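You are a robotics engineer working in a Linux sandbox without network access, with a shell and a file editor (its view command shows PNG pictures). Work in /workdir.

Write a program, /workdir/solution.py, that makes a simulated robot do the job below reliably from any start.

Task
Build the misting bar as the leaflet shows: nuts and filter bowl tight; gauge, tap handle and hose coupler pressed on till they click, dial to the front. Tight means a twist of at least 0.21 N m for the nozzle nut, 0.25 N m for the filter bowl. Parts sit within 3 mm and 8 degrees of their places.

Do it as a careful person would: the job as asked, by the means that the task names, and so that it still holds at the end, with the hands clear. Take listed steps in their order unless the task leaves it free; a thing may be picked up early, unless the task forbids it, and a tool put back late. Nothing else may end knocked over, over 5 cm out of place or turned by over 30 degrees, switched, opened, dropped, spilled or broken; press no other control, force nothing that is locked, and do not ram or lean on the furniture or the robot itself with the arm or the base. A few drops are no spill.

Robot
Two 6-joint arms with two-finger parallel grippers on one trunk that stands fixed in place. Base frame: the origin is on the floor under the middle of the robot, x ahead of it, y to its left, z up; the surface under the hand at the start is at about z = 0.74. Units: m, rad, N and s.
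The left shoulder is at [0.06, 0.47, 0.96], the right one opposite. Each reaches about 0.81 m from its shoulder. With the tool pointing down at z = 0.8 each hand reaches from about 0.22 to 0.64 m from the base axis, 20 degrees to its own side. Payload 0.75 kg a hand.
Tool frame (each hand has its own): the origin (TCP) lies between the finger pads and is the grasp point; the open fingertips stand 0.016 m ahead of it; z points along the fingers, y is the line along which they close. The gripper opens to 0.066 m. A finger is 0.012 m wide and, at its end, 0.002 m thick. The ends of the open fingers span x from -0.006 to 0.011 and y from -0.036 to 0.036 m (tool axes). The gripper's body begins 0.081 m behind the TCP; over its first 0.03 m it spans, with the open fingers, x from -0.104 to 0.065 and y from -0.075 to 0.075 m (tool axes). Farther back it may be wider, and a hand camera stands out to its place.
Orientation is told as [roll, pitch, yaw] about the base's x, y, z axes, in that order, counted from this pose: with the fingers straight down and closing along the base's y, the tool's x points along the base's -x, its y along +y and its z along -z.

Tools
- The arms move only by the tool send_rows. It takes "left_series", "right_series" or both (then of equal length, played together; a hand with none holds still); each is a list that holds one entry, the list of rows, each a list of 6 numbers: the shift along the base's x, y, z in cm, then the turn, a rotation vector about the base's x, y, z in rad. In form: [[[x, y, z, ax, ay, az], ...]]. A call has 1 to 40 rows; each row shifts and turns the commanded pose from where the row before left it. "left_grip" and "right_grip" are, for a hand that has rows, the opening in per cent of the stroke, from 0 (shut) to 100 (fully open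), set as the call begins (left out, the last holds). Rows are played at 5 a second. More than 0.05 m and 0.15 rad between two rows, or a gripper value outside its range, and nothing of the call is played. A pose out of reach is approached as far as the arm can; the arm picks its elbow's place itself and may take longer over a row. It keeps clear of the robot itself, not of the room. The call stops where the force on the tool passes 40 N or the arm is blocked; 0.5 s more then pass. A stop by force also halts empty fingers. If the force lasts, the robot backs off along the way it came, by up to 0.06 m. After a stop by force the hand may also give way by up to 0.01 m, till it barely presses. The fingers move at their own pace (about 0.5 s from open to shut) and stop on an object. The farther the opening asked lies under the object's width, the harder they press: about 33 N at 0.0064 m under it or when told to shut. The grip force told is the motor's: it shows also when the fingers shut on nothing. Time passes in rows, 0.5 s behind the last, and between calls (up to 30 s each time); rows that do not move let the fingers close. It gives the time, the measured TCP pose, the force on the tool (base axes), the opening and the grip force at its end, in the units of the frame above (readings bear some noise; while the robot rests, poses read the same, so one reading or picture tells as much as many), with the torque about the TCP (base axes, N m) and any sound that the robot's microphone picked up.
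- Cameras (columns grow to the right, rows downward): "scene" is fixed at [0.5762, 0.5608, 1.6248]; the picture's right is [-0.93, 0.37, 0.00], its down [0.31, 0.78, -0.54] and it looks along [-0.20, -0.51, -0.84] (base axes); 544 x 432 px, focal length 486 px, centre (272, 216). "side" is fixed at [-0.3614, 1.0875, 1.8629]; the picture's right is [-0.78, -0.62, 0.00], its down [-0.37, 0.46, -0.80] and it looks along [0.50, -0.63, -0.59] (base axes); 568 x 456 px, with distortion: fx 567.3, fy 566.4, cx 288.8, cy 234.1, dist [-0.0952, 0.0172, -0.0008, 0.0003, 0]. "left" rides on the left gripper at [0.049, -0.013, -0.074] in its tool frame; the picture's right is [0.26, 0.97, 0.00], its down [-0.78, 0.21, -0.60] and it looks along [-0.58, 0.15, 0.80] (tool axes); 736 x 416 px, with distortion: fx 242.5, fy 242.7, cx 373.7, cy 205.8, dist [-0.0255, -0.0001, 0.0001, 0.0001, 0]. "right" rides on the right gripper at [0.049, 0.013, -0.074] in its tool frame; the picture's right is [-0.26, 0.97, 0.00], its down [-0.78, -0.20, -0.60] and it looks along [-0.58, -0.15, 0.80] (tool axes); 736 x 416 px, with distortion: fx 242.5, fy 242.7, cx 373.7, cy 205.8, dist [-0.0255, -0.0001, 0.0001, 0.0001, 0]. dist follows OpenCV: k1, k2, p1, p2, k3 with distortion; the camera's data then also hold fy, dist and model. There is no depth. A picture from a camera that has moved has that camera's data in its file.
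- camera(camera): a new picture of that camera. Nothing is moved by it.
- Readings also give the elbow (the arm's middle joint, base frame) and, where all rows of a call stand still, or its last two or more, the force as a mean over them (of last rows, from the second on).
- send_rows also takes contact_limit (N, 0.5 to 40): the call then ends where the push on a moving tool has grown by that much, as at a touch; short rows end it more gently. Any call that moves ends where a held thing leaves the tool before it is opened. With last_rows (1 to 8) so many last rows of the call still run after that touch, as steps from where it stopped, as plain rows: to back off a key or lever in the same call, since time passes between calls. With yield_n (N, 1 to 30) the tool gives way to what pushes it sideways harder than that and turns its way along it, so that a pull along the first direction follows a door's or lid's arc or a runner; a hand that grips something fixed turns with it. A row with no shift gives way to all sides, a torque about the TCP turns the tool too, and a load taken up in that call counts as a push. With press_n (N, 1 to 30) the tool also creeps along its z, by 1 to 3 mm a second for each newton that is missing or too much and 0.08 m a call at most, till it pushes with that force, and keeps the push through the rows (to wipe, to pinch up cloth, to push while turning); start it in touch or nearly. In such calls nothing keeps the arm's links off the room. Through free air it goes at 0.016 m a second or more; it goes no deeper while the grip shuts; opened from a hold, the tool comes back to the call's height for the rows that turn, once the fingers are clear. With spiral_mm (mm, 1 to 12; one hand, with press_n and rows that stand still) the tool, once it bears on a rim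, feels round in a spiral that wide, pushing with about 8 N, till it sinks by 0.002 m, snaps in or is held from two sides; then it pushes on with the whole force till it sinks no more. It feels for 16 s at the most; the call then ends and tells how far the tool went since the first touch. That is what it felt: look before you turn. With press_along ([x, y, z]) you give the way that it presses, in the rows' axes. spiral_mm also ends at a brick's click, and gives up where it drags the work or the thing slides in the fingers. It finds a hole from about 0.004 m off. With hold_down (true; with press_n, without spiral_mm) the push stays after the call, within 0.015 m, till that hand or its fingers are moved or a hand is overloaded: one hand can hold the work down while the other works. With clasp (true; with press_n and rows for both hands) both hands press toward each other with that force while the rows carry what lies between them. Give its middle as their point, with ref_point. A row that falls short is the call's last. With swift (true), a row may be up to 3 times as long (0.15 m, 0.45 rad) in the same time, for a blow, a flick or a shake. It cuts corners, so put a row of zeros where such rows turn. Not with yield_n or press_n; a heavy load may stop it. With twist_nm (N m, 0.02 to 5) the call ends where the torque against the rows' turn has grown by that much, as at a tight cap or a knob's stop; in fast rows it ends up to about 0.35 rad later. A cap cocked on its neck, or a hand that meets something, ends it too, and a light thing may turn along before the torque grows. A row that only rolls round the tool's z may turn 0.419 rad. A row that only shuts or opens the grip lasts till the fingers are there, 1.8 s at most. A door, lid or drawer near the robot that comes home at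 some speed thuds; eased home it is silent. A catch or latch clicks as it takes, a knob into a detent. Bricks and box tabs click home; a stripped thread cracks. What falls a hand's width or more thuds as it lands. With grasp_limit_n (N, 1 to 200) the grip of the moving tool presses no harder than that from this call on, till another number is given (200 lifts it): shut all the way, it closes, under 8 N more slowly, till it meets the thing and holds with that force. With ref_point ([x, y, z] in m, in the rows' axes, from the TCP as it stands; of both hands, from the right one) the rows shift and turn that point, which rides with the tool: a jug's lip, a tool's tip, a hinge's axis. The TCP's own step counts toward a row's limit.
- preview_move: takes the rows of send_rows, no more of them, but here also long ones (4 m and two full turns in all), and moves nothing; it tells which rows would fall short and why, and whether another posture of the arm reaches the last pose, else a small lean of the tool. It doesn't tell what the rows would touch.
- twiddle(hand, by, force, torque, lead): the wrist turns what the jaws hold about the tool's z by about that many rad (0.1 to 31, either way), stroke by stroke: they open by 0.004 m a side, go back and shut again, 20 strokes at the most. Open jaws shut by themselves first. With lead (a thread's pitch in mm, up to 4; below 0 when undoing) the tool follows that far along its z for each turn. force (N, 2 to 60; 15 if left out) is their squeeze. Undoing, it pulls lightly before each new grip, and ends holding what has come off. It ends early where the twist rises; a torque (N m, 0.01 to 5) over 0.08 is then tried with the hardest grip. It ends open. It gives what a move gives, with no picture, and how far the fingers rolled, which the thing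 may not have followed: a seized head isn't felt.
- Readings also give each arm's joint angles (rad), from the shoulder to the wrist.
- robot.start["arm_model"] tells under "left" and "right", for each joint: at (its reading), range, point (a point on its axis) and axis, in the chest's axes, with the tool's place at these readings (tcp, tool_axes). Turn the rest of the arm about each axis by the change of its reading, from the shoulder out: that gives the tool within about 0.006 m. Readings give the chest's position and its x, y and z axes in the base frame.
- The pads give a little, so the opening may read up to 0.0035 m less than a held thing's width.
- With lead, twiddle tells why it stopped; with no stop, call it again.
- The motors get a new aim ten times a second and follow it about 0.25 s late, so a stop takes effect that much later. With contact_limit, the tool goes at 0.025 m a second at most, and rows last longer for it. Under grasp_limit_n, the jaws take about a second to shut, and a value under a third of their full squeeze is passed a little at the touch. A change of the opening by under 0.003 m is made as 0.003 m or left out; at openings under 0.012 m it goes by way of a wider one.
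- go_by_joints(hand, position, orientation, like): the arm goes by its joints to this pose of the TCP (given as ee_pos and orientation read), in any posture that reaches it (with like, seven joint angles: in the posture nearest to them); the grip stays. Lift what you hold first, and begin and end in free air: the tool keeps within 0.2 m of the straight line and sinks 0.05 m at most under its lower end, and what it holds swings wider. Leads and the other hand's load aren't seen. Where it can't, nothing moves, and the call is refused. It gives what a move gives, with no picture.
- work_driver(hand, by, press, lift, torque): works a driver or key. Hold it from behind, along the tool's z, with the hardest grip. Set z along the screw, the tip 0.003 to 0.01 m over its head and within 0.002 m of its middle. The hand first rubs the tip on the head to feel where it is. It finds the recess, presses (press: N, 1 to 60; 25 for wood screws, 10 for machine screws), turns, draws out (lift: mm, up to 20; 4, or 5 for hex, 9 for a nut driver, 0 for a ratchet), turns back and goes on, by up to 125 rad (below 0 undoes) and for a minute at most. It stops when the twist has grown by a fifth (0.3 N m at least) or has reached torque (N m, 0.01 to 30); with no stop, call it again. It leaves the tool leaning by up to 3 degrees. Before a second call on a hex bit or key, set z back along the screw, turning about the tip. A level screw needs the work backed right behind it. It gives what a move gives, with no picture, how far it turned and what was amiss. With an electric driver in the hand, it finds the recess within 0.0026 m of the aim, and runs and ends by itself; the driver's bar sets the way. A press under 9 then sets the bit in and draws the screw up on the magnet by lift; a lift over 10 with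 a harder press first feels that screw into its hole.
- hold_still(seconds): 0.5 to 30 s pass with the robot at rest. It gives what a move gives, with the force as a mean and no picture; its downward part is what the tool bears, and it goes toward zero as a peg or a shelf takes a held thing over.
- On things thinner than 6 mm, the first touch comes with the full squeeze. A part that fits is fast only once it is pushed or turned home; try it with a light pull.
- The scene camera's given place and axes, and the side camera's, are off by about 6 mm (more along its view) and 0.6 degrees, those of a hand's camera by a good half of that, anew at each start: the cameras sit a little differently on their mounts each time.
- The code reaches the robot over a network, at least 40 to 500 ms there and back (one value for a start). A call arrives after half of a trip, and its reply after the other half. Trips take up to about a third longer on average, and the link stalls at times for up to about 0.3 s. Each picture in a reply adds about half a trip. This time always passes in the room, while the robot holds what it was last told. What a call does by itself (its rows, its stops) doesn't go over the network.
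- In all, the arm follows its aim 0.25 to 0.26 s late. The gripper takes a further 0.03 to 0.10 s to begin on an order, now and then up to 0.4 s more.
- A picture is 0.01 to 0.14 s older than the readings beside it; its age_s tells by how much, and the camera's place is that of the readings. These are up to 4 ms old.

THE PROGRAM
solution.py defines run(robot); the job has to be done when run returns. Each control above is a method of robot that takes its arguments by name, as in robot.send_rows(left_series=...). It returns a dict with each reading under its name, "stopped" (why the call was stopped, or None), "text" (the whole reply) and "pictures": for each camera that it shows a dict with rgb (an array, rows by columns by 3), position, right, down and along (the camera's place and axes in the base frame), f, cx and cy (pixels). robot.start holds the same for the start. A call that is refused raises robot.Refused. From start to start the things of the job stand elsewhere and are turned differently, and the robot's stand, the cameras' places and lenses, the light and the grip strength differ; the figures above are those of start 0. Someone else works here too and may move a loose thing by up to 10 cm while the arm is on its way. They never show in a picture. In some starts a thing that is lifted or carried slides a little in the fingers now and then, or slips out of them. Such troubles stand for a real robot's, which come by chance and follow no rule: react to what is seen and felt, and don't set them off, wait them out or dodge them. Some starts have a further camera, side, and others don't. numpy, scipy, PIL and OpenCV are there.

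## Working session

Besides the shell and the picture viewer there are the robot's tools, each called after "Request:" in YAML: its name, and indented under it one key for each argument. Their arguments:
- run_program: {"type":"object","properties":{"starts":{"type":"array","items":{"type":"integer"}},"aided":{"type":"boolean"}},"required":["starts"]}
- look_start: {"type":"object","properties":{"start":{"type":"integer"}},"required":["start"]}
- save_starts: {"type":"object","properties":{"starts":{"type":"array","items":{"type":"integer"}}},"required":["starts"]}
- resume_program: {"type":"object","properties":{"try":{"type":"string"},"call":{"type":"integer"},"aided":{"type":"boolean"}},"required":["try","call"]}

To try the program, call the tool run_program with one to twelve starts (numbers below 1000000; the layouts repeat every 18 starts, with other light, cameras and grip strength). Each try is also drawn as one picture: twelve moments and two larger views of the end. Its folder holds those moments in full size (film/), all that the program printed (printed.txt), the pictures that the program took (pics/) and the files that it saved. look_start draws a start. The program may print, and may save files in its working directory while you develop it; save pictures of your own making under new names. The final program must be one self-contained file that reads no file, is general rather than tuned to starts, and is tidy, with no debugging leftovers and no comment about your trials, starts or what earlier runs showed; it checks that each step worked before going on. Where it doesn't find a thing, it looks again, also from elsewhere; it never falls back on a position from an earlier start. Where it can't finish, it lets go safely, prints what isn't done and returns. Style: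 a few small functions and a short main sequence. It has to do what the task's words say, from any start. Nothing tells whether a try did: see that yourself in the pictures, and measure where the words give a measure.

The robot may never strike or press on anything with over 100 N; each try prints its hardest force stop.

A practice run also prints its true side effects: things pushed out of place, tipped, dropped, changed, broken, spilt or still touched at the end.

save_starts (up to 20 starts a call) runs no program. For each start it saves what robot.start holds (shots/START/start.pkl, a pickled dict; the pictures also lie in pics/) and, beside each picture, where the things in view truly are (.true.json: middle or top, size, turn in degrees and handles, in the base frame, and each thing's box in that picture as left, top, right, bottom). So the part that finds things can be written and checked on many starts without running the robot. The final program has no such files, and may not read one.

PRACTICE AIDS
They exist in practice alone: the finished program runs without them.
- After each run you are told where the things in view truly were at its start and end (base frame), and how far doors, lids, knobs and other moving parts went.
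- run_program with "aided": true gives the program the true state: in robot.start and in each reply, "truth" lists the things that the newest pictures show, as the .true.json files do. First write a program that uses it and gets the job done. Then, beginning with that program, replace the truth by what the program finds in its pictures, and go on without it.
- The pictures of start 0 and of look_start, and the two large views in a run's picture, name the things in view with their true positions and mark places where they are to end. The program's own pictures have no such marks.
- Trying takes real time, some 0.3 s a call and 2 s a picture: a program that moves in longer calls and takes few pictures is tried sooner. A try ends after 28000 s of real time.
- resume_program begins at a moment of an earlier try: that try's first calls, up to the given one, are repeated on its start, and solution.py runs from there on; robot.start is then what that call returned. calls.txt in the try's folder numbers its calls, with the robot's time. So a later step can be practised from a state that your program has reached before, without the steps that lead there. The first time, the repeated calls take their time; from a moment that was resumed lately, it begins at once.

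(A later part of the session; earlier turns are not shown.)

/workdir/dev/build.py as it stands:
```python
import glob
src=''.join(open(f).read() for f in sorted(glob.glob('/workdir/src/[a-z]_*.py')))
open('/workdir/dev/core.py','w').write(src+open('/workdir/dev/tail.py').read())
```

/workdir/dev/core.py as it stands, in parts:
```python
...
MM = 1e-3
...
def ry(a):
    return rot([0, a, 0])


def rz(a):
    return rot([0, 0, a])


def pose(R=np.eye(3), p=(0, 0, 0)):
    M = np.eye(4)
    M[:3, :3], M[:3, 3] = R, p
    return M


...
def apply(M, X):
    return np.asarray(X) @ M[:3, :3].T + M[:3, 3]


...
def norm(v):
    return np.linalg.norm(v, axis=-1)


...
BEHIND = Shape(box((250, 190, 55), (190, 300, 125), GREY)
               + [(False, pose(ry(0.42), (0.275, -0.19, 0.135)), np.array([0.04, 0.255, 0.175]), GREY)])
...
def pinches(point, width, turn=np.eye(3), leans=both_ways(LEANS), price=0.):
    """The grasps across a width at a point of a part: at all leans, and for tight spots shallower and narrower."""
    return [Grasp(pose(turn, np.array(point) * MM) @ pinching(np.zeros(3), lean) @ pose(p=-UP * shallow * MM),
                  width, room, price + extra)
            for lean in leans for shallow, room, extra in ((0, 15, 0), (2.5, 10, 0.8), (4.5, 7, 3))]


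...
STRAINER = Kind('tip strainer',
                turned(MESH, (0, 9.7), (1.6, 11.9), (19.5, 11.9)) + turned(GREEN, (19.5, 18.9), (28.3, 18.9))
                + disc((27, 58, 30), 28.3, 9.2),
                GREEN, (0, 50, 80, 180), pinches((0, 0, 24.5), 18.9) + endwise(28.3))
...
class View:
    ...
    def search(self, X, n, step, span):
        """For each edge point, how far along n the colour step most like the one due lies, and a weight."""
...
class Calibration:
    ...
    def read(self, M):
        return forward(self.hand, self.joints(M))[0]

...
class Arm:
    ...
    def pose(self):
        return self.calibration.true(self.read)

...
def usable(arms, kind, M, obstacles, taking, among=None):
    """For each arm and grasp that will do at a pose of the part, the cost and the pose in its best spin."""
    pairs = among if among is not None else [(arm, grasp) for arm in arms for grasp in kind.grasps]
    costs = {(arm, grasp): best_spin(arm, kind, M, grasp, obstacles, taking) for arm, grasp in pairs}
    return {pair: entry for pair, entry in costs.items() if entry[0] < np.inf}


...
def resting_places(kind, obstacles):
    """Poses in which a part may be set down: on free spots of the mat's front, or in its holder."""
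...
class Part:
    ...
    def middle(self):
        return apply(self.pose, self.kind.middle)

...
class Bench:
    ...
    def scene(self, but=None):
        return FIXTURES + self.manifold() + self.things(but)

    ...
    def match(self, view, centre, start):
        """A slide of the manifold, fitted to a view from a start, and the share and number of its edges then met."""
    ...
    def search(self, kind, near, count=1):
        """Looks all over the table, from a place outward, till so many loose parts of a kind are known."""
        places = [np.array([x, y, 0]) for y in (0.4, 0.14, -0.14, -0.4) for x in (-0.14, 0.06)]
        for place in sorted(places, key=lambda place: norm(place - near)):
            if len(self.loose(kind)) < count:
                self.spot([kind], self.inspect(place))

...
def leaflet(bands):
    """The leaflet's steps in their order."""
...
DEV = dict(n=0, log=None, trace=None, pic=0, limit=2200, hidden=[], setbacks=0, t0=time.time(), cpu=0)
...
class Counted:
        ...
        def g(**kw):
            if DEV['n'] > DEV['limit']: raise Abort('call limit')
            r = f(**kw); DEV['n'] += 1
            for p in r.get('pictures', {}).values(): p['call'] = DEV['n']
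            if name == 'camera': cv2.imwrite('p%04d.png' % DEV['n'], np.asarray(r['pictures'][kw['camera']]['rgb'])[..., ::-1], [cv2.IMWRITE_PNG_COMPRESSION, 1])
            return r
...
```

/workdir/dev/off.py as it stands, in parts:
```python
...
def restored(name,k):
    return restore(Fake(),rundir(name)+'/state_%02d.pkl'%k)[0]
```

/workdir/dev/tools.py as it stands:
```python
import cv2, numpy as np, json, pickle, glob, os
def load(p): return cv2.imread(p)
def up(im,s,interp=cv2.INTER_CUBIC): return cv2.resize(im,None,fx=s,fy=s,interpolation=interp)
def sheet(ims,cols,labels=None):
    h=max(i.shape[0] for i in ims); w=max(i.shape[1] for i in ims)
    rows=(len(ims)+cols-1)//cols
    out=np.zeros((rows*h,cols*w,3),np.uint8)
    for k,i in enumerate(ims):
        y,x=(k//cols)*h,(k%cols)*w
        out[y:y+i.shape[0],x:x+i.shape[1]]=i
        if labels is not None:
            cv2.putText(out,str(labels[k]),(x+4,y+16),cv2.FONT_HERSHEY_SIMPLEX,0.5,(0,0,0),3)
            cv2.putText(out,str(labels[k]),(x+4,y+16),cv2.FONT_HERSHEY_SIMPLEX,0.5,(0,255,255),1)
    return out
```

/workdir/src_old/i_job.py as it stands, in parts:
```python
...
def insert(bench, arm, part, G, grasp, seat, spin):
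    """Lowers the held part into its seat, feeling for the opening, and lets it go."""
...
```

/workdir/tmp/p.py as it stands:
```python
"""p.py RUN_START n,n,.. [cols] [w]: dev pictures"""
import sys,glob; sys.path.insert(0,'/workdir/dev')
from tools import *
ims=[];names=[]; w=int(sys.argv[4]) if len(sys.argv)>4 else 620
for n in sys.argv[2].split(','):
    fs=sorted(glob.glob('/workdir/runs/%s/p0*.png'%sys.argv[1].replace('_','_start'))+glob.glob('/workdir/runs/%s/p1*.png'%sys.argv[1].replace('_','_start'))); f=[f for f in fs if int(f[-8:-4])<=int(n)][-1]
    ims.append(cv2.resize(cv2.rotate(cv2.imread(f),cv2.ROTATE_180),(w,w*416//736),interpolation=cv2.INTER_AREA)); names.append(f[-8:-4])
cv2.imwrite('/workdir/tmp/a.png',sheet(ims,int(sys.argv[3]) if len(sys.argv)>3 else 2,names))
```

```bash
cd /workdir; kill -- -$(cat /tmp/bash_jobs.1000/01b265ce611b/pid); cat > tmp/q7.py <<'E'
import sys; sys.path.insert(0,'/workdir/dev')
from off import *
def P(x,y,z,tilt,d): return pose(rz(np.radians(d))@ry(np.radians(tilt)),np.array([x,y,z])*MM)
def setup(name,k,kind,M,near):
    b=restored(name,k); seat=leaflet(b.bands)[k]
    b.parts.remove(min([p for p in b.parts if p.kind is kind],key=lambda p:norm(p.middle[:2]-near))); part=Part(kind,M); b.parts.append(part)
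    core.DEV['hidden']=[p for p in b.parts if p is not part]
    return b,seat,part,b.scene(part)+BEHIND
def lean(g): return round(np.degrees(np.arctan2(g.G[0,2],-g.G[2,2])))
if __name__=='__main__':
  STRAINER.grasps+=pinches((0,0,7),11.9,price=2)
  for a in (('039_1031',0,STRAINER,P(-30,314,28.4,180,0),[0.015,0.393]),('039_1009',2,STRAINER,P(27.6,250.5,5.5,78,17),[0.1,0.326])):
    b,seat,part,obs=setup(*a); t=time.time(); kind=part.kind
    takes=usable(b.arms,kind,part.pose,obs,True)
    print(len(takes),[(a.hand[0],lean(g),round(g.width*1e3),round(c[0],1)) for (a,g),c in takes.items()][:12],'t %.1f'%(time.time()-t),flush=True)
    places=resting_places(kind,obs); print(len(places),{tuple((apply(M,kind.middle)[:2]*1e3).round()) for M in places})
E
timeout 200 python tmp/q7.py | sed 's/np.float64//g'; python tmp/p.py 039_1012 280,282,284,291 2 600
```

```text
7 [('l', -140, 19, (3.7)), ('l', 140, 12, (1.9)), ('l', 140, 12, (1.4)), ('l', 140, 12, (1.4)), ('l', -140, 12, (1.6)), ('l', -140, 12, (1.4)), ('l', -140, 12, (1.4))] t 1.6
114 {((-160.0), (-150.0)), ((-160.0), (150.0)), ((-160.0), (0.0))}
0 [] t 0.9
114 {((-160.0), (-150.0)), ((-160.0), (150.0)), ((-160.0), (0.0))}
```

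View /workdir/tmp/a.png

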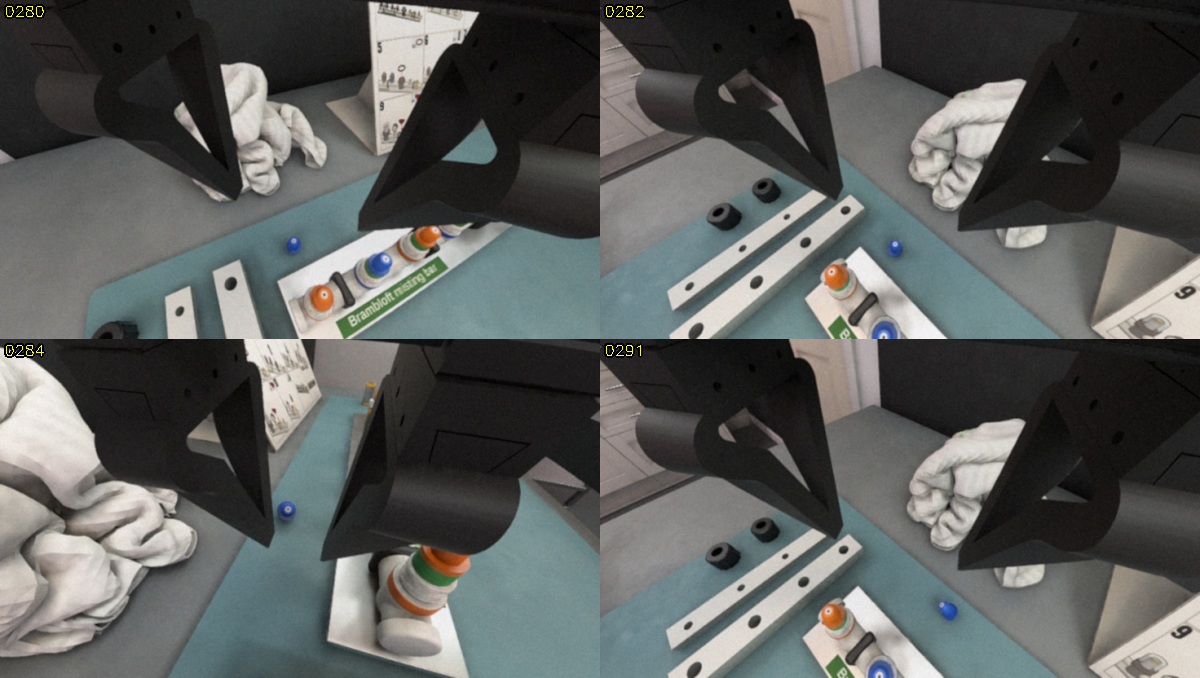

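```bash
cd /workdir; python - <<'E'
import glob,re,numpy as np
for f in sorted(glob.glob('runs/02[5-9]*/notes.txt')+glob.glob('runs/03*/notes.txt')):
    L=open(f).read().splitlines()
    for i,l in enumerate(L):
        m=re.match(r'\d+ SETBACK the (.*) is not where',l)
        if not m: continue
        k=m.group(1); a=[x for x in L[max(i-3,0):i] if k in x and ('direct' in x or 'detour' in x)]; b=[x for x in L[i+1:i+5] if 'found '+k in x]
        if not a or not b: continue
        pa=re.search(r'\] \[([^\]]*)\] tilt (\d+)',a[-1]); pb=re.search(r'\[([^\]]*)\] tilt (\d+)',b[0])
        A,B=np.array(pa.group(1).split(),float),np.array(pb.group(1).split(),float)
        d=np.linalg.norm((B-A)[:2])
        if d>25: print(f.split('/')[1],k[-8:],A[:2].round(),pa.group(2),'->',B[:2].round(),pb.group(2),'d %.0f'%d)
E
```

```text
025_start0 gauge [-103. -353.] 92 -> [ -36. -396.] 93 d 80
025_start13 strainer [ 87. 261.] 0 -> [ 80. 145.] 80 d 116
025_start2 zzle nut [ -5. 402.] 0 -> [ 46. 382.] 0 d 55
027_start22 strainer [-149.  313.] 0 -> [-175.  376.] 79 d 69
027_start29 strainer [ 83. 246.] 0 -> [102. 174.] 81 d 75
029_start43 e nozzle [-174.  233.] 0 -> [-143.  144.] 103 d 94
029_start47 e nozzle [ -9. 399.] 0 -> [-83. 386.] 103 d 75
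029_start50 e nozzle [-102.  248.] 0 -> [-113.  140.] 102 d 109
029_start52 p handle [-164.  -10.] 98 -> [-105.   54.] 96 d 86
030_start58 e nozzle [ 91. 233.] 0 -> [ 72. 158.] 43 d 78
030_start59 e nozzle [ 82. 379.] 0 -> [  4. 382.] 43 d 78
030_start64 e nozzle [ 91. 419.] 0 -> [ -7. 376.] 103 d 107
030_start67 p handle [-155.    9.] 100 -> [-146.  -90.] 94 d 100
031_start74 e nozzle [-171.  391.] 0 -> [-89. 390.] 103 d 82
031_start75 strainer [ 96. 412.] 0 -> [ 25. 369.] 81 d 83
031_start79 e nozzle [-175.  233.] 0 -> [-196.  129.] 103 d 106
031_start81 e nozzle [-176.  320.] 0 -> [-168.  392.] 44 d 73
031_start87 e nozzle [ 34. 374.] 0 -> [ 98. 400.] 103 d 69
036_start1006 e nozzle [ 95. 394.] 0 -> [ 54. 410.] 105 d 45
036_start1018 strainer [-177.  232.] 0 -> [-144.  146.] 81 d 92
036_start1018 r screen [ 170. -192.] 94 -> [ 163. -138.] 92 d 54
036_start1030 ing ring [ 31. -80.] 22 -> [  8. -90.] 32 d 25
036_start1030 ing ring [ 37. -83.] 0 -> [  7. -89.] 31 d 30
036_start1030 ing ring [ 37. -83.] 0 -> [  7. -89.] 31 d 30
036_start1051 zzle nut [-162.  162.] 90 -> [-144.   92.] 90 d 72
038_start1008 strainer [-64. 212.] 0 -> [-81. 158.] 79 d 57
038_start1013 ter bowl [-111.  -26.] 90 -> [-112.    4.] 99 d 30
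038_start1020 e nozzle [-125.  371.] 0 -> [-68. 408.] 104 d 68
039_start1009 strainer [ 54. 265.] 52 -> [ 26. 251.] 81 d 31
039_start1012 e nozzle [ 68. 205.] 0 -> [ 96. 133.] 42 d 77
039_start1012 r screen [21. -5.] 28 -> [41. 11.] 152 d 26
039_start1016  coupler [-115. -380.] 0 -> [ -91. -289.] 0 d 94
```

```bash
cd /workdir; ls; wc -l src/*; cat mk.py; ls runs | tail -30
```

```text
dev
final_v1.py
mk.py
pics
runs
shots
solution.py
src
src_old
src_v2
start0
tmp
  248 src/a_base.py
   85 src/b_model.py
  122 src/b_parts.py
  216 src/c_vision.py
   80 src/d_arm.py
  164 src/e_find.py
  205 src/f_move.py
  143 src/g_plan.py
  172 src/h_bench.py
  443 src/i_job.py
 1878 total
"""mk.py final | mk.py dev [steps] [resume RUN K] [go]"""
import sys,glob,pickle,re
src=''.join(open(f).read() for f in sorted(glob.glob('/workdir/src/[a-z]_*.py')))
a=sys.argv[1:]
if a[0]=='final':
    out=''.join(l for l in src.splitlines(True) if not l.rstrip().endswith('# DEV'))
else:
    steps=eval(a[1]) if len(a)>1 and a[1][0] in '[(r' and a[1]!='resume' else range(18); res=None
    if 'resume' in a:
        i=a.index('resume'); res=glob.glob(f'/workdir/runs/{a[i+1]}*/state_{int(a[i+2]):02d}.pkl')[0]
        print('resume',res.split('/')[-2],'call',pickle.load(open(res,'rb'))['n'])
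    out=src+open('/workdir/dev/tail.py').read()+f'\nSTEPS={list(steps)}\nRESUME={res!r}\nGO_ON={"go" in a}\nAGAIN={"again" in a}\nCHAOS={([float(x[2:]) for x in a if x.startswith("c=")]+[0])[0]}\nSETBACKS={([int(x[2:]) for x in a if x.startswith("s=")]+[3])[0]}\n'
open('/workdir/solution.py','w').write(out); compile(out,'solution.py','exec'); print(len(out.splitlines()),'lines')
import symtable,builtins
top=symtable.symtable(out,'s','exec'); defined={s.get_name() for s in top.get_symbols() if s.is_assigned() or s.is_imported() or s.is_namespace()}|set(dir(builtins)); used=set()
def walk(t):
    for s in t.get_symbols():
        if s.is_referenced() and (s.is_global() or t is top):
            used.add(s.get_name())
            if s.get_name() not in defined: print('UNDEFINED',s.get_name(),'in',t.get_name())
    for c in t.get_children(): walk(c)
walk(top)
if a[0]=='final': print('unused',[n for n in defined-used-set(dir(builtins)) if n!='run'], 'long',[i+1 for i,l in enumerate(out.splitlines()) if len(l)>120])
032_start94
032_start95
032_start96
032_start97
032_start98
032_start99
036_start1006
036_start1010
036_start1018
036_start1030
036_start1034
036_start1051
037_start1008
037_start1011
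037_start1013
037_start1017
037_start1020
037_start1023
038_start1008
038_start1011
038_start1013
038_start1017
038_start1020
038_start1023
039_start1009
039_start1012
039_start1014
039_start1016
039_start1028
039_start1031
```

```bash
cd /workdir; cat src/a_base.py src/b_model.py src/b_parts.py
```

```text
"""Builds the misting bar: finds each part with the hand cameras, fits it and checks it.

All places are in the bench frame: origin under the manifold's middle on the mat, axes as the base's.
"""
from collections import Counter
from functools import partial
from itertools import product

import cv2
import numpy as np
from scipy.ndimage import maximum_filter1d
from scipy.spatial.distance import cdist

MM = 1e-3
UP = np.array([0., 0., 1.])
SIDE = {'left': 1, 'right': -1}


# ---------------------------------------------------------------- poses

def rot(w):
    return cv2.Rodrigues(np.asarray(w, float))[0]


def rotvec(R):
    w = np.array([R[2, 1] - R[1, 2], R[0, 2] - R[2, 0], R[1, 0] - R[0, 1]]) / 2
    s, c = np.linalg.norm(w), (np.trace(R) - 1) / 2
    if s < 1e-3 and c < 0:
        return cv2.Rodrigues(np.array(R))[0].ravel()
    return w * np.arctan2(s, c) / max(s, 1e-12)


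def rx(a):
    return rot([a, 0, 0])


def ry(a):
    return rot([0, a, 0])


def rz(a):
    return rot([0, 0, a])


def pose(R=np.eye(3), p=(0, 0, 0)):
    M = np.eye(4)
    M[:3, :3], M[:3, 3] = R, p
    return M


def inv(M):
    return pose(M[:3, :3].T, -M[:3, :3].T @ M[:3, 3])


def apply(M, X):
    return np.asarray(X) @ M[:3, :3].T + M[:3, 3]


def shifted(M, d):
    return pose(M[:3, :3], M[:3, 3] + d)


def twist(x, centre):
    """The shift x[:3] with the turn x[3:] about a centre."""
    R = rot(x[3:])
    return pose(R, centre + x[:3] - R @ centre)


def offset(A, B):
    """The twist about B's origin that brings B to A."""
    return np.r_[A[:3, 3] - B[:3, 3], rotvec(A[:3, :3] @ B[:3, :3].T)]


def norm(v):
    return np.linalg.norm(v, axis=-1)


def unit(v):
    return v / np.maximum(norm(v), 1e-12)[..., None]


def angle(a, b):
    return np.arccos(np.clip(unit(a) @ unit(b), -1, 1))


def both_ways(angles):
    return np.r_[angles, -angles[1:]]


def joined(lists):
    return [item for items in lists for item in items]


# ---------------------------------------------------------------- arm kinematics (base frame)

DOWN = np.diag([-1., 1., -1.])
UPPER_ARM, FOREARM, HAND = np.array([0.06, 0, 0.3]), 0.3, 0.2
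JOINT_LOW = np.array([-3., -1.7, 0.38, -2.9, 0.12, -2.95])
JOINT_HIGH = np.array([3., 1.2, 2.75, 2.9, 2.1, 2.95])


def shoulder(hand):
    return np.array([0.06, 0.47 * SIDE[hand], 0.96])


def forward(hand, q):
    """Tool pose, and a point on and the direction of each joint's axis."""
    A = rz(q[0])
    B = A @ ry(q[1])
    C = B @ ry(q[2])
    D = C @ rz(q[3])
    F = D @ ry(q[4])
    start = shoulder(hand)
    elbow = start + B @ UPPER_ARM
    wrist = elbow + C[:, 2] * FOREARM
    return (pose(F @ rz(q[5]), wrist + F[:, 2] * HAND), np.array([start, start, elbow, wrist, wrist, wrist]),
            np.array([UP, A[:, 1], B[:, 1], C[:, 2], D[:, 1], F[:, 2]]))


def inverse(hand, M):
    """Joint angles for a tool pose; the arm is stretched toward a pose out of reach."""
    w = M[:3, 3] - M[:3, 2] * HAND - shoulder(hand)
    upper, crank = norm(UPPER_ARM), np.arctan2(UPPER_ARM[0], UPPER_ARM[2])
    bend = np.arccos(np.clip((w @ w - upper ** 2 - FOREARM ** 2) / (2 * upper * FOREARM), -1, 1))
    waist = np.arctan2(w[1], w[0])
    lift = (np.arctan2(norm(w[:2]), w[2]) - crank
            - np.arctan2(FOREARM * np.sin(bend), upper + FOREARM * np.cos(bend)))
    R = (rz(waist) @ ry(lift + bend + crank)).T @ M[:3, :3]
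    return np.array([waist, lift, bend + crank, np.arctan2(R[1, 2], R[0, 2]),
                     np.arccos(np.clip(R[2, 2], -1, 1)), np.arctan2(R[2, 1], -R[2, 0])])


# ---------------------------------------------------------------- shapes

class Shape:
    """Convex solids, each (round, pose, half sizes, colour); a round one is a cone's frustum along its z."""

    def __init__(self, solids):
        self.solids = solids
        self.round, self.pose, self.size, self.rgb = (np.array(column) for column in zip(*solids))
        self.radius = np.where(self.round, np.hypot(self.size[:, :2].max(1), self.size[:, 2]), norm(self.size))

    def at(self, M):
        return Shape([(rnd, M @ P, size, rgb) for rnd, P, size, rgb in self.solids])

    def lit(self, light):
        return Shape([(rnd, P, size, light * np.array(rgb)) for rnd, P, size, rgb in self.solids])

    def __add__(self, other):
        return Shape(self.solids + other.solids) if other else self

    def points(self, j, U):
        """Points of the solids j, given in coordinates that run from -1 to 1 across each."""
        z = self.size[j]
        r = (z[:, 0] + z[:, 1] + (z[:, 1] - z[:, 0]) * U[:, 2]) / 2
        P = U * np.where(self.round[j, None], np.c_[r, r, z[:, 2]], z)
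        return np.einsum('kab,kb->ka', self.pose[j, :3, :3], P) + self.pose[j, :3, 3]

    def distance(self, X, within=0.03):
        """Least signed distance of the points X from the solids."""
        i, j = np.nonzero(cdist(X, self.pose[:, :3, 3]) < self.radius + within)
        p, z = np.einsum('kab,ka->kb', self.pose[j, :3, :3], X[i] - self.pose[j, :3, 3]), self.size[j]
        r = (z[:, 0] + z[:, 1] + (z[:, 1] - z[:, 0]) * np.clip(p[:, 2] / z[:, 2], -1, 1)) / 2
        d = np.abs(p) - z
        d[self.round[j], :2] = np.c_[norm(p[:, :2]) - r, 0 * r - 1][self.round[j]]
        return (norm(np.maximum(d, 0)) + np.minimum(d.max(1), 0)).min(initial=within)

    def cast(self, eye, D):
        """Nearest solid (or -1), its distance and its normal along the unit rays D."""
        v = self.pose[:, :3, 3] - eye
        gap = norm(v) ** 2 - self.radius ** 2
        i, j = np.nonzero(D @ v.T >= np.where(gap > 0, np.sqrt(np.abs(gap)), -np.inf))
        R, z, rnd, k = self.pose[:, :3, :3], self.size[j], self.round[j], np.arange(len(i))
        p, d = np.einsum('jab,ja->jb', R, -v)[j], np.einsum('kab,ka->kb', R[j], D[i])
        d = np.where(np.abs(d) < 1e-9, 1e-9, d)
        enter, leave = (-np.sign(d) * z - p) / d, (np.sign(d) * z - p) / d
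        face = np.where(rnd, 2, enter.argmax(1))
        t, n = enter[k, face], np.zeros_like(d)
        n[k, face] = -np.sign(d[k, face])
        taper = (z[:, 1] - z[:, 0]) / (2 * z[:, 2])
        r = (z[:, 0] + z[:, 1]) / 2 + taper * p[:, 2]
        a = d[:, 0] ** 2 + d[:, 1] ** 2 - (taper * d[:, 2]) ** 2
        b = p[:, 0] * d[:, 0] + p[:, 1] * d[:, 1] - taper * d[:, 2] * r
        c = p[:, 0] ** 2 + p[:, 1] ** 2 - r * r
        cap, root = (a * t + 2 * b) * t + c <= 0, (-b - np.sqrt(np.maximum(b * b - a * c, 0))) / a
        wall = rnd & ~cap & (b * b > a * c) & (root >= t) & (root <= leave[:, 2])
        hit = np.where(rnd, cap | wall, t < leave.min(1))
        t = np.where(wall, root, t)
        n[wall] = unit(np.c_[unit((p + t[:, None] * d)[wall, :2]), -taper[wall]])
        k = k[hit & (t > 0)]
        k = k[np.argsort(-t[k])]
        who, far, N = np.full(len(D), -1), np.full(len(D), 9.), np.zeros((len(D), 3))
        who[i[k]], far[i[k]], N[i[k]] = j[k], t[k], np.einsum('kab,kb->ka', R[j[k]], n[k])
        return who, far, N

    def outline(self, eye, gap):
        """Points on the solids' edges and limbs as seen from eye: solid, coordinates, and those of a neighbour."""
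        found = []
        for j, (rnd, M, z, _) in enumerate(self.solids):
            e = (eye - M[:3, 3]) @ M[:3, :3]
            step, flat = gap * max(norm(e) - self.radius[j] / 2, 0.1), z[2] < 0.2 * MM

            def ticks(half):
                n = max(1, int(2 * half / step))
                return ((np.arange(n) + .5) * 2 / n - 1)[:, None] + [0, 1e-3]

            if rnd:
                for side in (1,) if flat else (-1, 1):
                    a = ticks(max(np.pi * z[max(side, 0)], 4 * step)) * np.pi
                    found.append((j, np.dstack([np.cos(a), np.sin(a), 0 * a + side])))
                c = (z[0] + z[1] + (z[1] - z[0]) * e[2] / z[2]) / 2 / max(norm(e[:2]), 1e-9)
                if abs(c) < 1 and z[2] > step / 4:
                    t = ticks(z[2])
                    for a in np.arctan2(e[1], e[0]) + np.arccos(c) * np.array([-1, 1]):
                        found.append((j, np.dstack([0 * t + np.cos(a), 0 * t + np.sin(a), t])))
                continue
            for k in range(2 if flat else 3):
                t, m, n = ticks(z[k]), (k + 1) % 3, (k + 2) % 3
                for a, b in (-1, -1), (-1, 1), (1, -1), (1, 1):
                    if (a * e[m] > z[m] or b * e[n] > z[n]) and not (flat and (b, a)[k] < 0):
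                        found.append((j, np.roll(np.dstack([t, 0 * t + a, 0 * t + b]), k, 2)))
        U = np.concatenate([u for _, u in found])
        return np.concatenate([np.full(len(u), j) for j, u in found]), U[:, 0], U[:, 1]


def box(centre, size, rgb, yaw=0.):
    """A box, in millimetres."""
    return [(False, pose(rz(yaw), np.array(centre) * MM), np.array(size) * MM / 2, rgb)]


def turned(rgb, *profile, at=(0, 0, 0), axis=np.eye(3)):
    """A turned body from (height, diameter) pairs, in millimetres."""
    return [(True, pose(axis, (at + axis[:, 2] * (z0 + z1) / 2) * MM), np.array([d0, d1, z1 - z0]) * MM / 2, rgb)
            for (z0, d0), (z1, d1) in zip(profile, profile[1:]) if z1 > z0]


def rounded(centre, size, radius, rgb):
    """A box whose edges along x are rounded, in millimetres."""
    inner = np.array(size) - [0, 2 * radius, 2 * radius]
    solids = box(centre, inner + [0, 2 * radius, 0], rgb) + box(centre, inner + [0, 0, 2 * radius], rgb)
    for corner in product([0], (-.5, .5), (-.5, .5)):
        solids += turned(rgb, (-size[0] / 2, 2 * radius), (size[0] / 2, 2 * radius),
                         at=centre + inner * corner, axis=ry(np.pi / 2))
    return solids


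def disc(rgb, z, diameter, **place):
    return turned(rgb, (z, diameter), (z + 0.1, diameter), **place)


# ---------------------------------------------------------------- the bench and the hand (mm)

MAT, TABLE, STEEL, LABEL = (104, 135, 143), (125, 132, 134), (168, 171, 172), (80, 125, 75)
WHITE, GREY, MESH, HOLE = (203, 204, 204), (148, 156, 156), (105, 115, 118), (75, 78, 78)
BLACK, DARK, BRASS, GLASS = (52, 57, 59), (11, 12, 12), (160, 132, 52), (100, 121, 137)
ORANGE, BLUE, GREEN, LIME = (208, 115, 48), (52, 93, 195), (78, 162, 90), (110, 195, 62)
RED, YELLOW = (185, 67, 60), (202, 185, 60)
ALONG_Y, FACING_FRONT = rx(-np.pi / 2), ry(-np.pi / 2)
OUTLET_Y = (211.8, 153.8, 95.8, 37.8)
FILTER_Y, GAUGE_Y, TAP_Y, SPIGOT_Y = -35., -104.9, -160.9, -214.8
TABLE_Z = -7.5


def manifold(bands):
    s = box((0, 0, 4), (79.1, 478.7, 8.1), (100, 130, 138)) + box((0, 0, 8.1), (79.1, 478.7, .1), STEEL)
    s += box((-28.6, 124.9, 8.2), (15.7, 149.6, .2), LABEL)
    s += turned(WHITE, (-215, 25), (228, 25), (228, 27.5), (236.5, 27.5), at=(0, 0, 25.8), axis=ALONG_Y)
    for y, band in zip(OUTLET_Y, bands):
        at = (0, y, 0)
        s += turned(WHITE, (26, 18), (39, 26.8), (46.3, 26.8), (46.3, 22.4), (59.4, 22.4), at=at)
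        s += turned(band, (39.1, 27.4), (46.1, 27.4), at=at) + disc(HOLE, 59.4, 13.4, at=at)
    at = (0, FILTER_Y, 0)
    s += turned(BLACK, (12, 46.6), (40.8, 46.6), (40.8, 53.6), (46.6, 53.6), (46.6, 41.6), (59.2, 41.6), at=at)
    s += disc(DARK, 59.2, 26.6, at=at)
    at = (0, GAUGE_Y, 0)
    s += turned(WHITE, (25.8, 27.1), (39.8, 27.1), (39.8, 21), (54.6, 21), at=at) + disc(HOLE, 54.6, 9.8, at=at)
    s += turned(BRASS, (12, 31.9), (40.4, 31.9), (48.7, 17.2), at=(0, TAP_Y, 0))
    s += box((0, TAP_Y, 52.9), (4.8, 8.9, 8.4), GREY)
    s += turned(WHITE, (14, 29.1), (44.8, 29.1), at=(0, SPIGOT_Y, 0))
    s += turned(BRASS, (44.8, 14.2), (62.4, 14.2), at=(0, SPIGOT_Y, 0))
    for y in 182.7, 66.7, -132.9:
        s += box((0, y, 23.1), (29.8, 8.6, 30.1), BLACK)
    return Shape(s)


def table():
    s = box((90, 0, TABLE_Z - 10), (700, 1300, 20), TABLE) + box((-49.8, 0, -3.8), (340, 879.8, 7.4), MAT)
    for y, width, top, hole in (285, 30.3, 22, 13), (342, 26.4, 10, 8.4):
        s += box((-35, y, top / 2), (220.7, width, top), WHITE)
        for x in -125, -65, -5, 55:
            s += disc(HOLE, top, hole, at=(x, y, 0))
    for x in -46, -14:
        s += box((x, -300, 4.7), (6, 64, 9.5), WHITE)
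    s += box((-29.9, -385.2, 8.1), (30.1, 30.1, 16.2), WHITE) + disc(HOLE, 16.2, 9.5, at=(-29.9, -385.2, 0))
    return Shape(s)


FIXTURES = table()
MOUNT = {'left': pose(rot([-0.5445, -0.4191, 1.263]), [0.0487, -0.0127, -0.074]),
         'right': pose(rot([-0.4489, -0.5835, 1.7597]), [0.0485, 0.0133, -0.0748])}
STROKE = 0.066
PINCH = np.array([3.2, 0, 12]) * MM
FINGER_EDGES = np.array([[(-1.3, -0.1, 15.85), (-25.2, 6.6, -49.6)], [(-1.3, -0.1, 15.85), (7.3, 0, 16)],
                         [(8.4, 2, 16), (19.6, 26.3, -39.6)]])
FINGER_WEDGE = np.array([(-1.3, 0, 16), (8.4, 0, 16), (8.4, 2, 16), (-1.3, 2, 16),
                         (-25.2, 6.6, -50), (19.6, 5.6, -39.6), (19.6, 26.3, -39.6), (-21.5, 26.3, -39.6)])
FINGER_BASE = np.array([(x, y, z) for y in (6.5, 26.5) for x, z in (
    (19, -38), (28, -45), (31, -53), (29, -62), (23, -68), (23, -85), (-28, -85), (-28, -56), (-25, -49))])


def both_fingers(points, opening):
    """Points of one finger (mm, y from its tip's face) for each of the two, in the tool frame."""
    return [(points * MM + [0, opening / 2, 0]) * [1, side, 1] for side in (-1, 1)]


def skin(corners, n):
    """Points on the edges and inside of a block given by two faces of four corners each."""
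    a, b, c = (t[..., None] for t in np.meshgrid(*[np.linspace(0, 1, k) for k in n], indexing='ij'))
    low, high = ((1 - b) * ((1 - a) * f[0] + a * f[1]) + b * ((1 - a) * f[3] + a * f[2])
                 for f in (corners[:4], corners[4:]))
    return ((1 - c) * low + c * high).reshape(-1, 3)


def block(x0, x1, y0, y1, z0, z1, n):
    return skin(np.array([(x, y, z) for z in (z0, z1) for x, y in ((x0, y0), (x1, y0), (x1, y1), (x0, y1))]), n)


FINGER_TIP = skin(FINGER_WEDGE, (4, 2, 15))
FINGER_ROOT = block(-28, 30, 6.5, 27, -48, -78, (4, 2, 3))
PALM = np.r_[block(-104, 65, -75, 75, -81, -140, (9, 8, 2)), block(35, 72, -38, 38, -62, -81, (3, 5, 1)),
             block(-45, 45, -45, 45, -185, -240, (2, 2, 2))] * MM
BEHIND = Shape(box((250, 190, 55), (190, 300, 125), GREY)
               + [(False, pose(ry(0.42), (0.275, -0.19, 0.135)), np.array([0.04, 0.255, 0.175]), GREY)])


# ---------------------------------------------------------------- the parts (mm, z up as fitted, origin at the foot)

LEANS = np.radians([0, 12, 24, 34, 42, 50, 57, 64, 77, 90, 103, 120, 140])


def pinching(point, lean, yaw=0.):
    """The tool's pose when it pinches a point, leaning about the closing line."""
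    R = rz(yaw) @ ry(-lean) @ DOWN
    return pose(R, point - R @ PINCH)


class Grasp:
    """A way to hold a part: the tool's pose on it, the width between the fingers, how far they open, and a price."""

    def __init__(self, G, width, room, price):
        self.G, self.width, self.opening, self.price = G, width * MM, min((width + room) * MM, STROKE), price


def pinches(point, width, turn=np.eye(3), leans=both_ways(LEANS), price=0.):
    """The grasps across a width at a point of a part: at all leans, and for tight spots shallower and narrower."""
    return [Grasp(pose(turn, np.array(point) * MM) @ pinching(np.zeros(3), lean) @ pose(p=-UP * shallow * MM),
                  width, room, price + extra)
            for lean in leans for shallow, room, extra in ((0, 15, 0), (2.5, 10, 0.8), (4.5, 7, 3))]


def endwise(length):
    """The grasps across the two ends of a lying part."""
    return pinches((0, 0, length / 2), length, rx(np.pi / 2), [0], 1)


class Kind:
    """A kind of part: its shape, the colour that it is found by, the tilts at which it rests and its grasps."""

    def __init__(self, name, solids, colour, tilts, grasps, symmetry=0):
        self.name, self.shape, self.colour, self.grasps = name, Shape(solids), colour, grasps
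        self.symmetry, self.wobble = symmetry, 0.012
        self.spins = np.array([pose(rz(2 * np.pi * k / (symmetry or 24))) for k in range(symmetry or 24)])
        self.hull = np.concatenate([self.shape.points(*self.shape.outline(eye, 0.01)[:2])
                                    for eye in np.array([[.2, .2, .2], [-.2, -.2, -.2]])])
        self.height = self.hull[:, 2].max()
        self.middle = UP * self.height / 2
        self.extent = norm(self.hull - self.middle).max()
        self.key_height = min(self.height / 2, 15 * MM)
        self.rests, self.stands, self.holders = self.tilted(tilts), self.tilted(tilts), []
        self.propped = joined(self.tilted([tilt], about) for tilt in range(-150, 180, 30) for about in (ry, rx)
                              if symmetry or (about is ry and tilt > 0 and np.abs(np.array(tilts) - tilt).min() > 15))

    def tilted(self, tilts, about=ry):
        """The part's turns at these tilts and all headings, each with its middle's height over the ground."""
        turns = [rz(yaw) @ about(tilt) for tilt in np.radians(tilts)
                 for yaw in (np.arange(18) * np.pi / 9 if self.symmetry or abs(np.sin(tilt)) > 0.1 else [0])]
        return [(R, -((self.hull - self.middle) @ R[2]).min()) for R in turns]

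    def turn_between(self, A, B):
        """The angle between two poses, leaving out turns that the part's symmetry hides."""
        if not self.symmetry:
            return angle(A[:3, 2], B[:3, 2])
        return min(norm(offset(spun, B)[3:]) for spun in A @ self.spins)

    def levelled(self, M):
        """The same pose of a round part with its y axis level."""
        return M if self.symmetry else M @ pose(rz(np.arctan2(M[2, 1], M[2, 0]) * (abs(M[2, 2]) < 0.99)))


def nozzle(name, rgb):
    body = turned(rgb, (0, 5.6), (1, 7.7), (6.1, 7.7), (6.1, 18.9), (9, 18.9), (9, 12.9), (21.4, 12.9), (25.1, 8.9))
    return Kind(name, body + disc(WHITE, 25.1, 5), rgb, (0, 43, 103, 180),
                pinches((0, 0, 17.5), 12.9) + endwise(25.1))


STRAINER = Kind('tip strainer',
                turned(MESH, (0, 9.7), (1.6, 11.9), (19.5, 11.9)) + turned(GREEN, (19.5, 18.9), (28.3, 18.9))
                + disc((27, 58, 30), 28.3, 9.2),
                GREEN, (0, 50, 80, 180), pinches((0, 0, 24.5), 18.9) + endwise(28.3))
NOZZLES = {ORANGE: nozzle('orange nozzle', ORANGE), BLUE: nozzle('blue nozzle', BLUE)}
NUT = Kind('nozzle nut',
           turned(BLACK, (0, 31.5), (18.6, 31.5), (18.6, 30.3), (23.6, 30.3), (25.3, 27.5))
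           + disc(DARK, 25.3, 14.2) + disc(DARK, -0.1, 23.5),
           BLACK, (0, 90, 180), pinches((0, 0, 12), 31) + endwise(25.3))
RING = Kind('sealing ring',
            joined(turned(RED, (-4, 5.4), (4, 5.4), at=rz(a) @ [23.65, 0, 2.3], axis=rz(a) @ ALONG_Y)
                   for a in np.arange(20) * np.pi / 10),
            RED, (0, 12, 30),
            joined(pinches((0, y, z), 4, price=z - 4)[::3] for y in (-23.5, 23.5) for z in (4, 5.3, 6.6)))
SCREEN = Kind('filter screen',
              turned(YELLOW, (0, 25.5), (5.6, 25.5)) + turned(MESH, (5.6, 23.5), (47.6, 23.5))
              + turned(YELLOW, (47.6, 25.5), (53.2, 25.5))
              + disc((45, 45, 30), 53.2, 17.5) + disc((45, 45, 30), -0.1, 17.5),
              YELLOW, (0, 90), pinches((0, 0, 42), 25) + endwise(53.2))
BOWL = Kind('filter bowl',
            turned(BLACK, (0, 53.9), (11.4, 53.9)) + turned(GLASS, (11.4, 46.2), (53, 46.2), (56, 43.6)),
            BLACK, (0, 90, 180), pinches((0, 0, 40), 46.2))
GAUGE = Kind('gauge',
             turned(BRASS, (0, 8.1), (12.5, 8.1), (12.5, 14.9), (22, 14.9))
             + turned(BLACK, (-10.5, 41.4), (10.7, 41.4), at=(0, 0, 42.5), axis=FACING_FRONT)
             + disc(WHITE, 10.7, 38.1, at=(0, 0, 42.5), axis=FACING_FRONT),
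             BLACK, (0, 90, -90),
             joined(pinches((0, 0, 42.5), 41.4, rz(yaw), [lean], 2 * (-1.2 < lean < 0.3))
                    for yaw in (0, np.pi) for lean in both_ways(LEANS))
             + joined(pinches((0, 0, 42.5), 41.4, rx(a), np.radians([-115, -90, -65, 65, 90, 115]), 1)
                      for a in (-.9, -.45, .45, .9))
             + joined(pinches((0, 0, 42.5), 21.2, rz(yaw), both_ways(LEANS[:10]), 3)[::3]
                      for yaw in (np.pi / 2, -np.pi / 2)),
             symmetry=1)
HANDLE = Kind('tap handle',
              box((0, 0, 6), (12.8, 18, 12), RED) + rounded((0, 0, 17.9), (10.2, 43.6, 11.8), 2.6, RED),
              RED, (0, 98),
              pinches((0, 0, 18), 9.5, rz(np.pi / 2))
              + joined(pinches((x, 0, 17.8), 43.3, price=1)[::3] for x in (-3, 0, 3)),
              symmetry=2)
COUPLER = Kind('hose coupler',
               turned(LIME, (0, 28.5), (23, 28.5)) + turned(GREY, (23, 28.2), (30, 23.4), (30, 11.7), (49, 11.7)),
               LIME, (0, 90), pinches((0, 0, 15), 28) + endwise(49))
RING.rests.append((np.eye(3), 12 * MM))
RING.stands = RING.tilted([0])
HANDLE.rests += HANDLE.tilted([43, 180], rx)
HANDLE.stands += HANDLE.tilted([14])
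GAUGE.rests += GAUGE.tilted([66, -66], rx)
GAUGE.stands, GAUGE.wobble = GAUGE.tilted([90, -90]), 0.06
GAUGE.holders = [pose(rz(yaw), np.array([-29.9, -385.2, 3.7]) * MM) for yaw in np.arange(12) * np.pi / 6]
```

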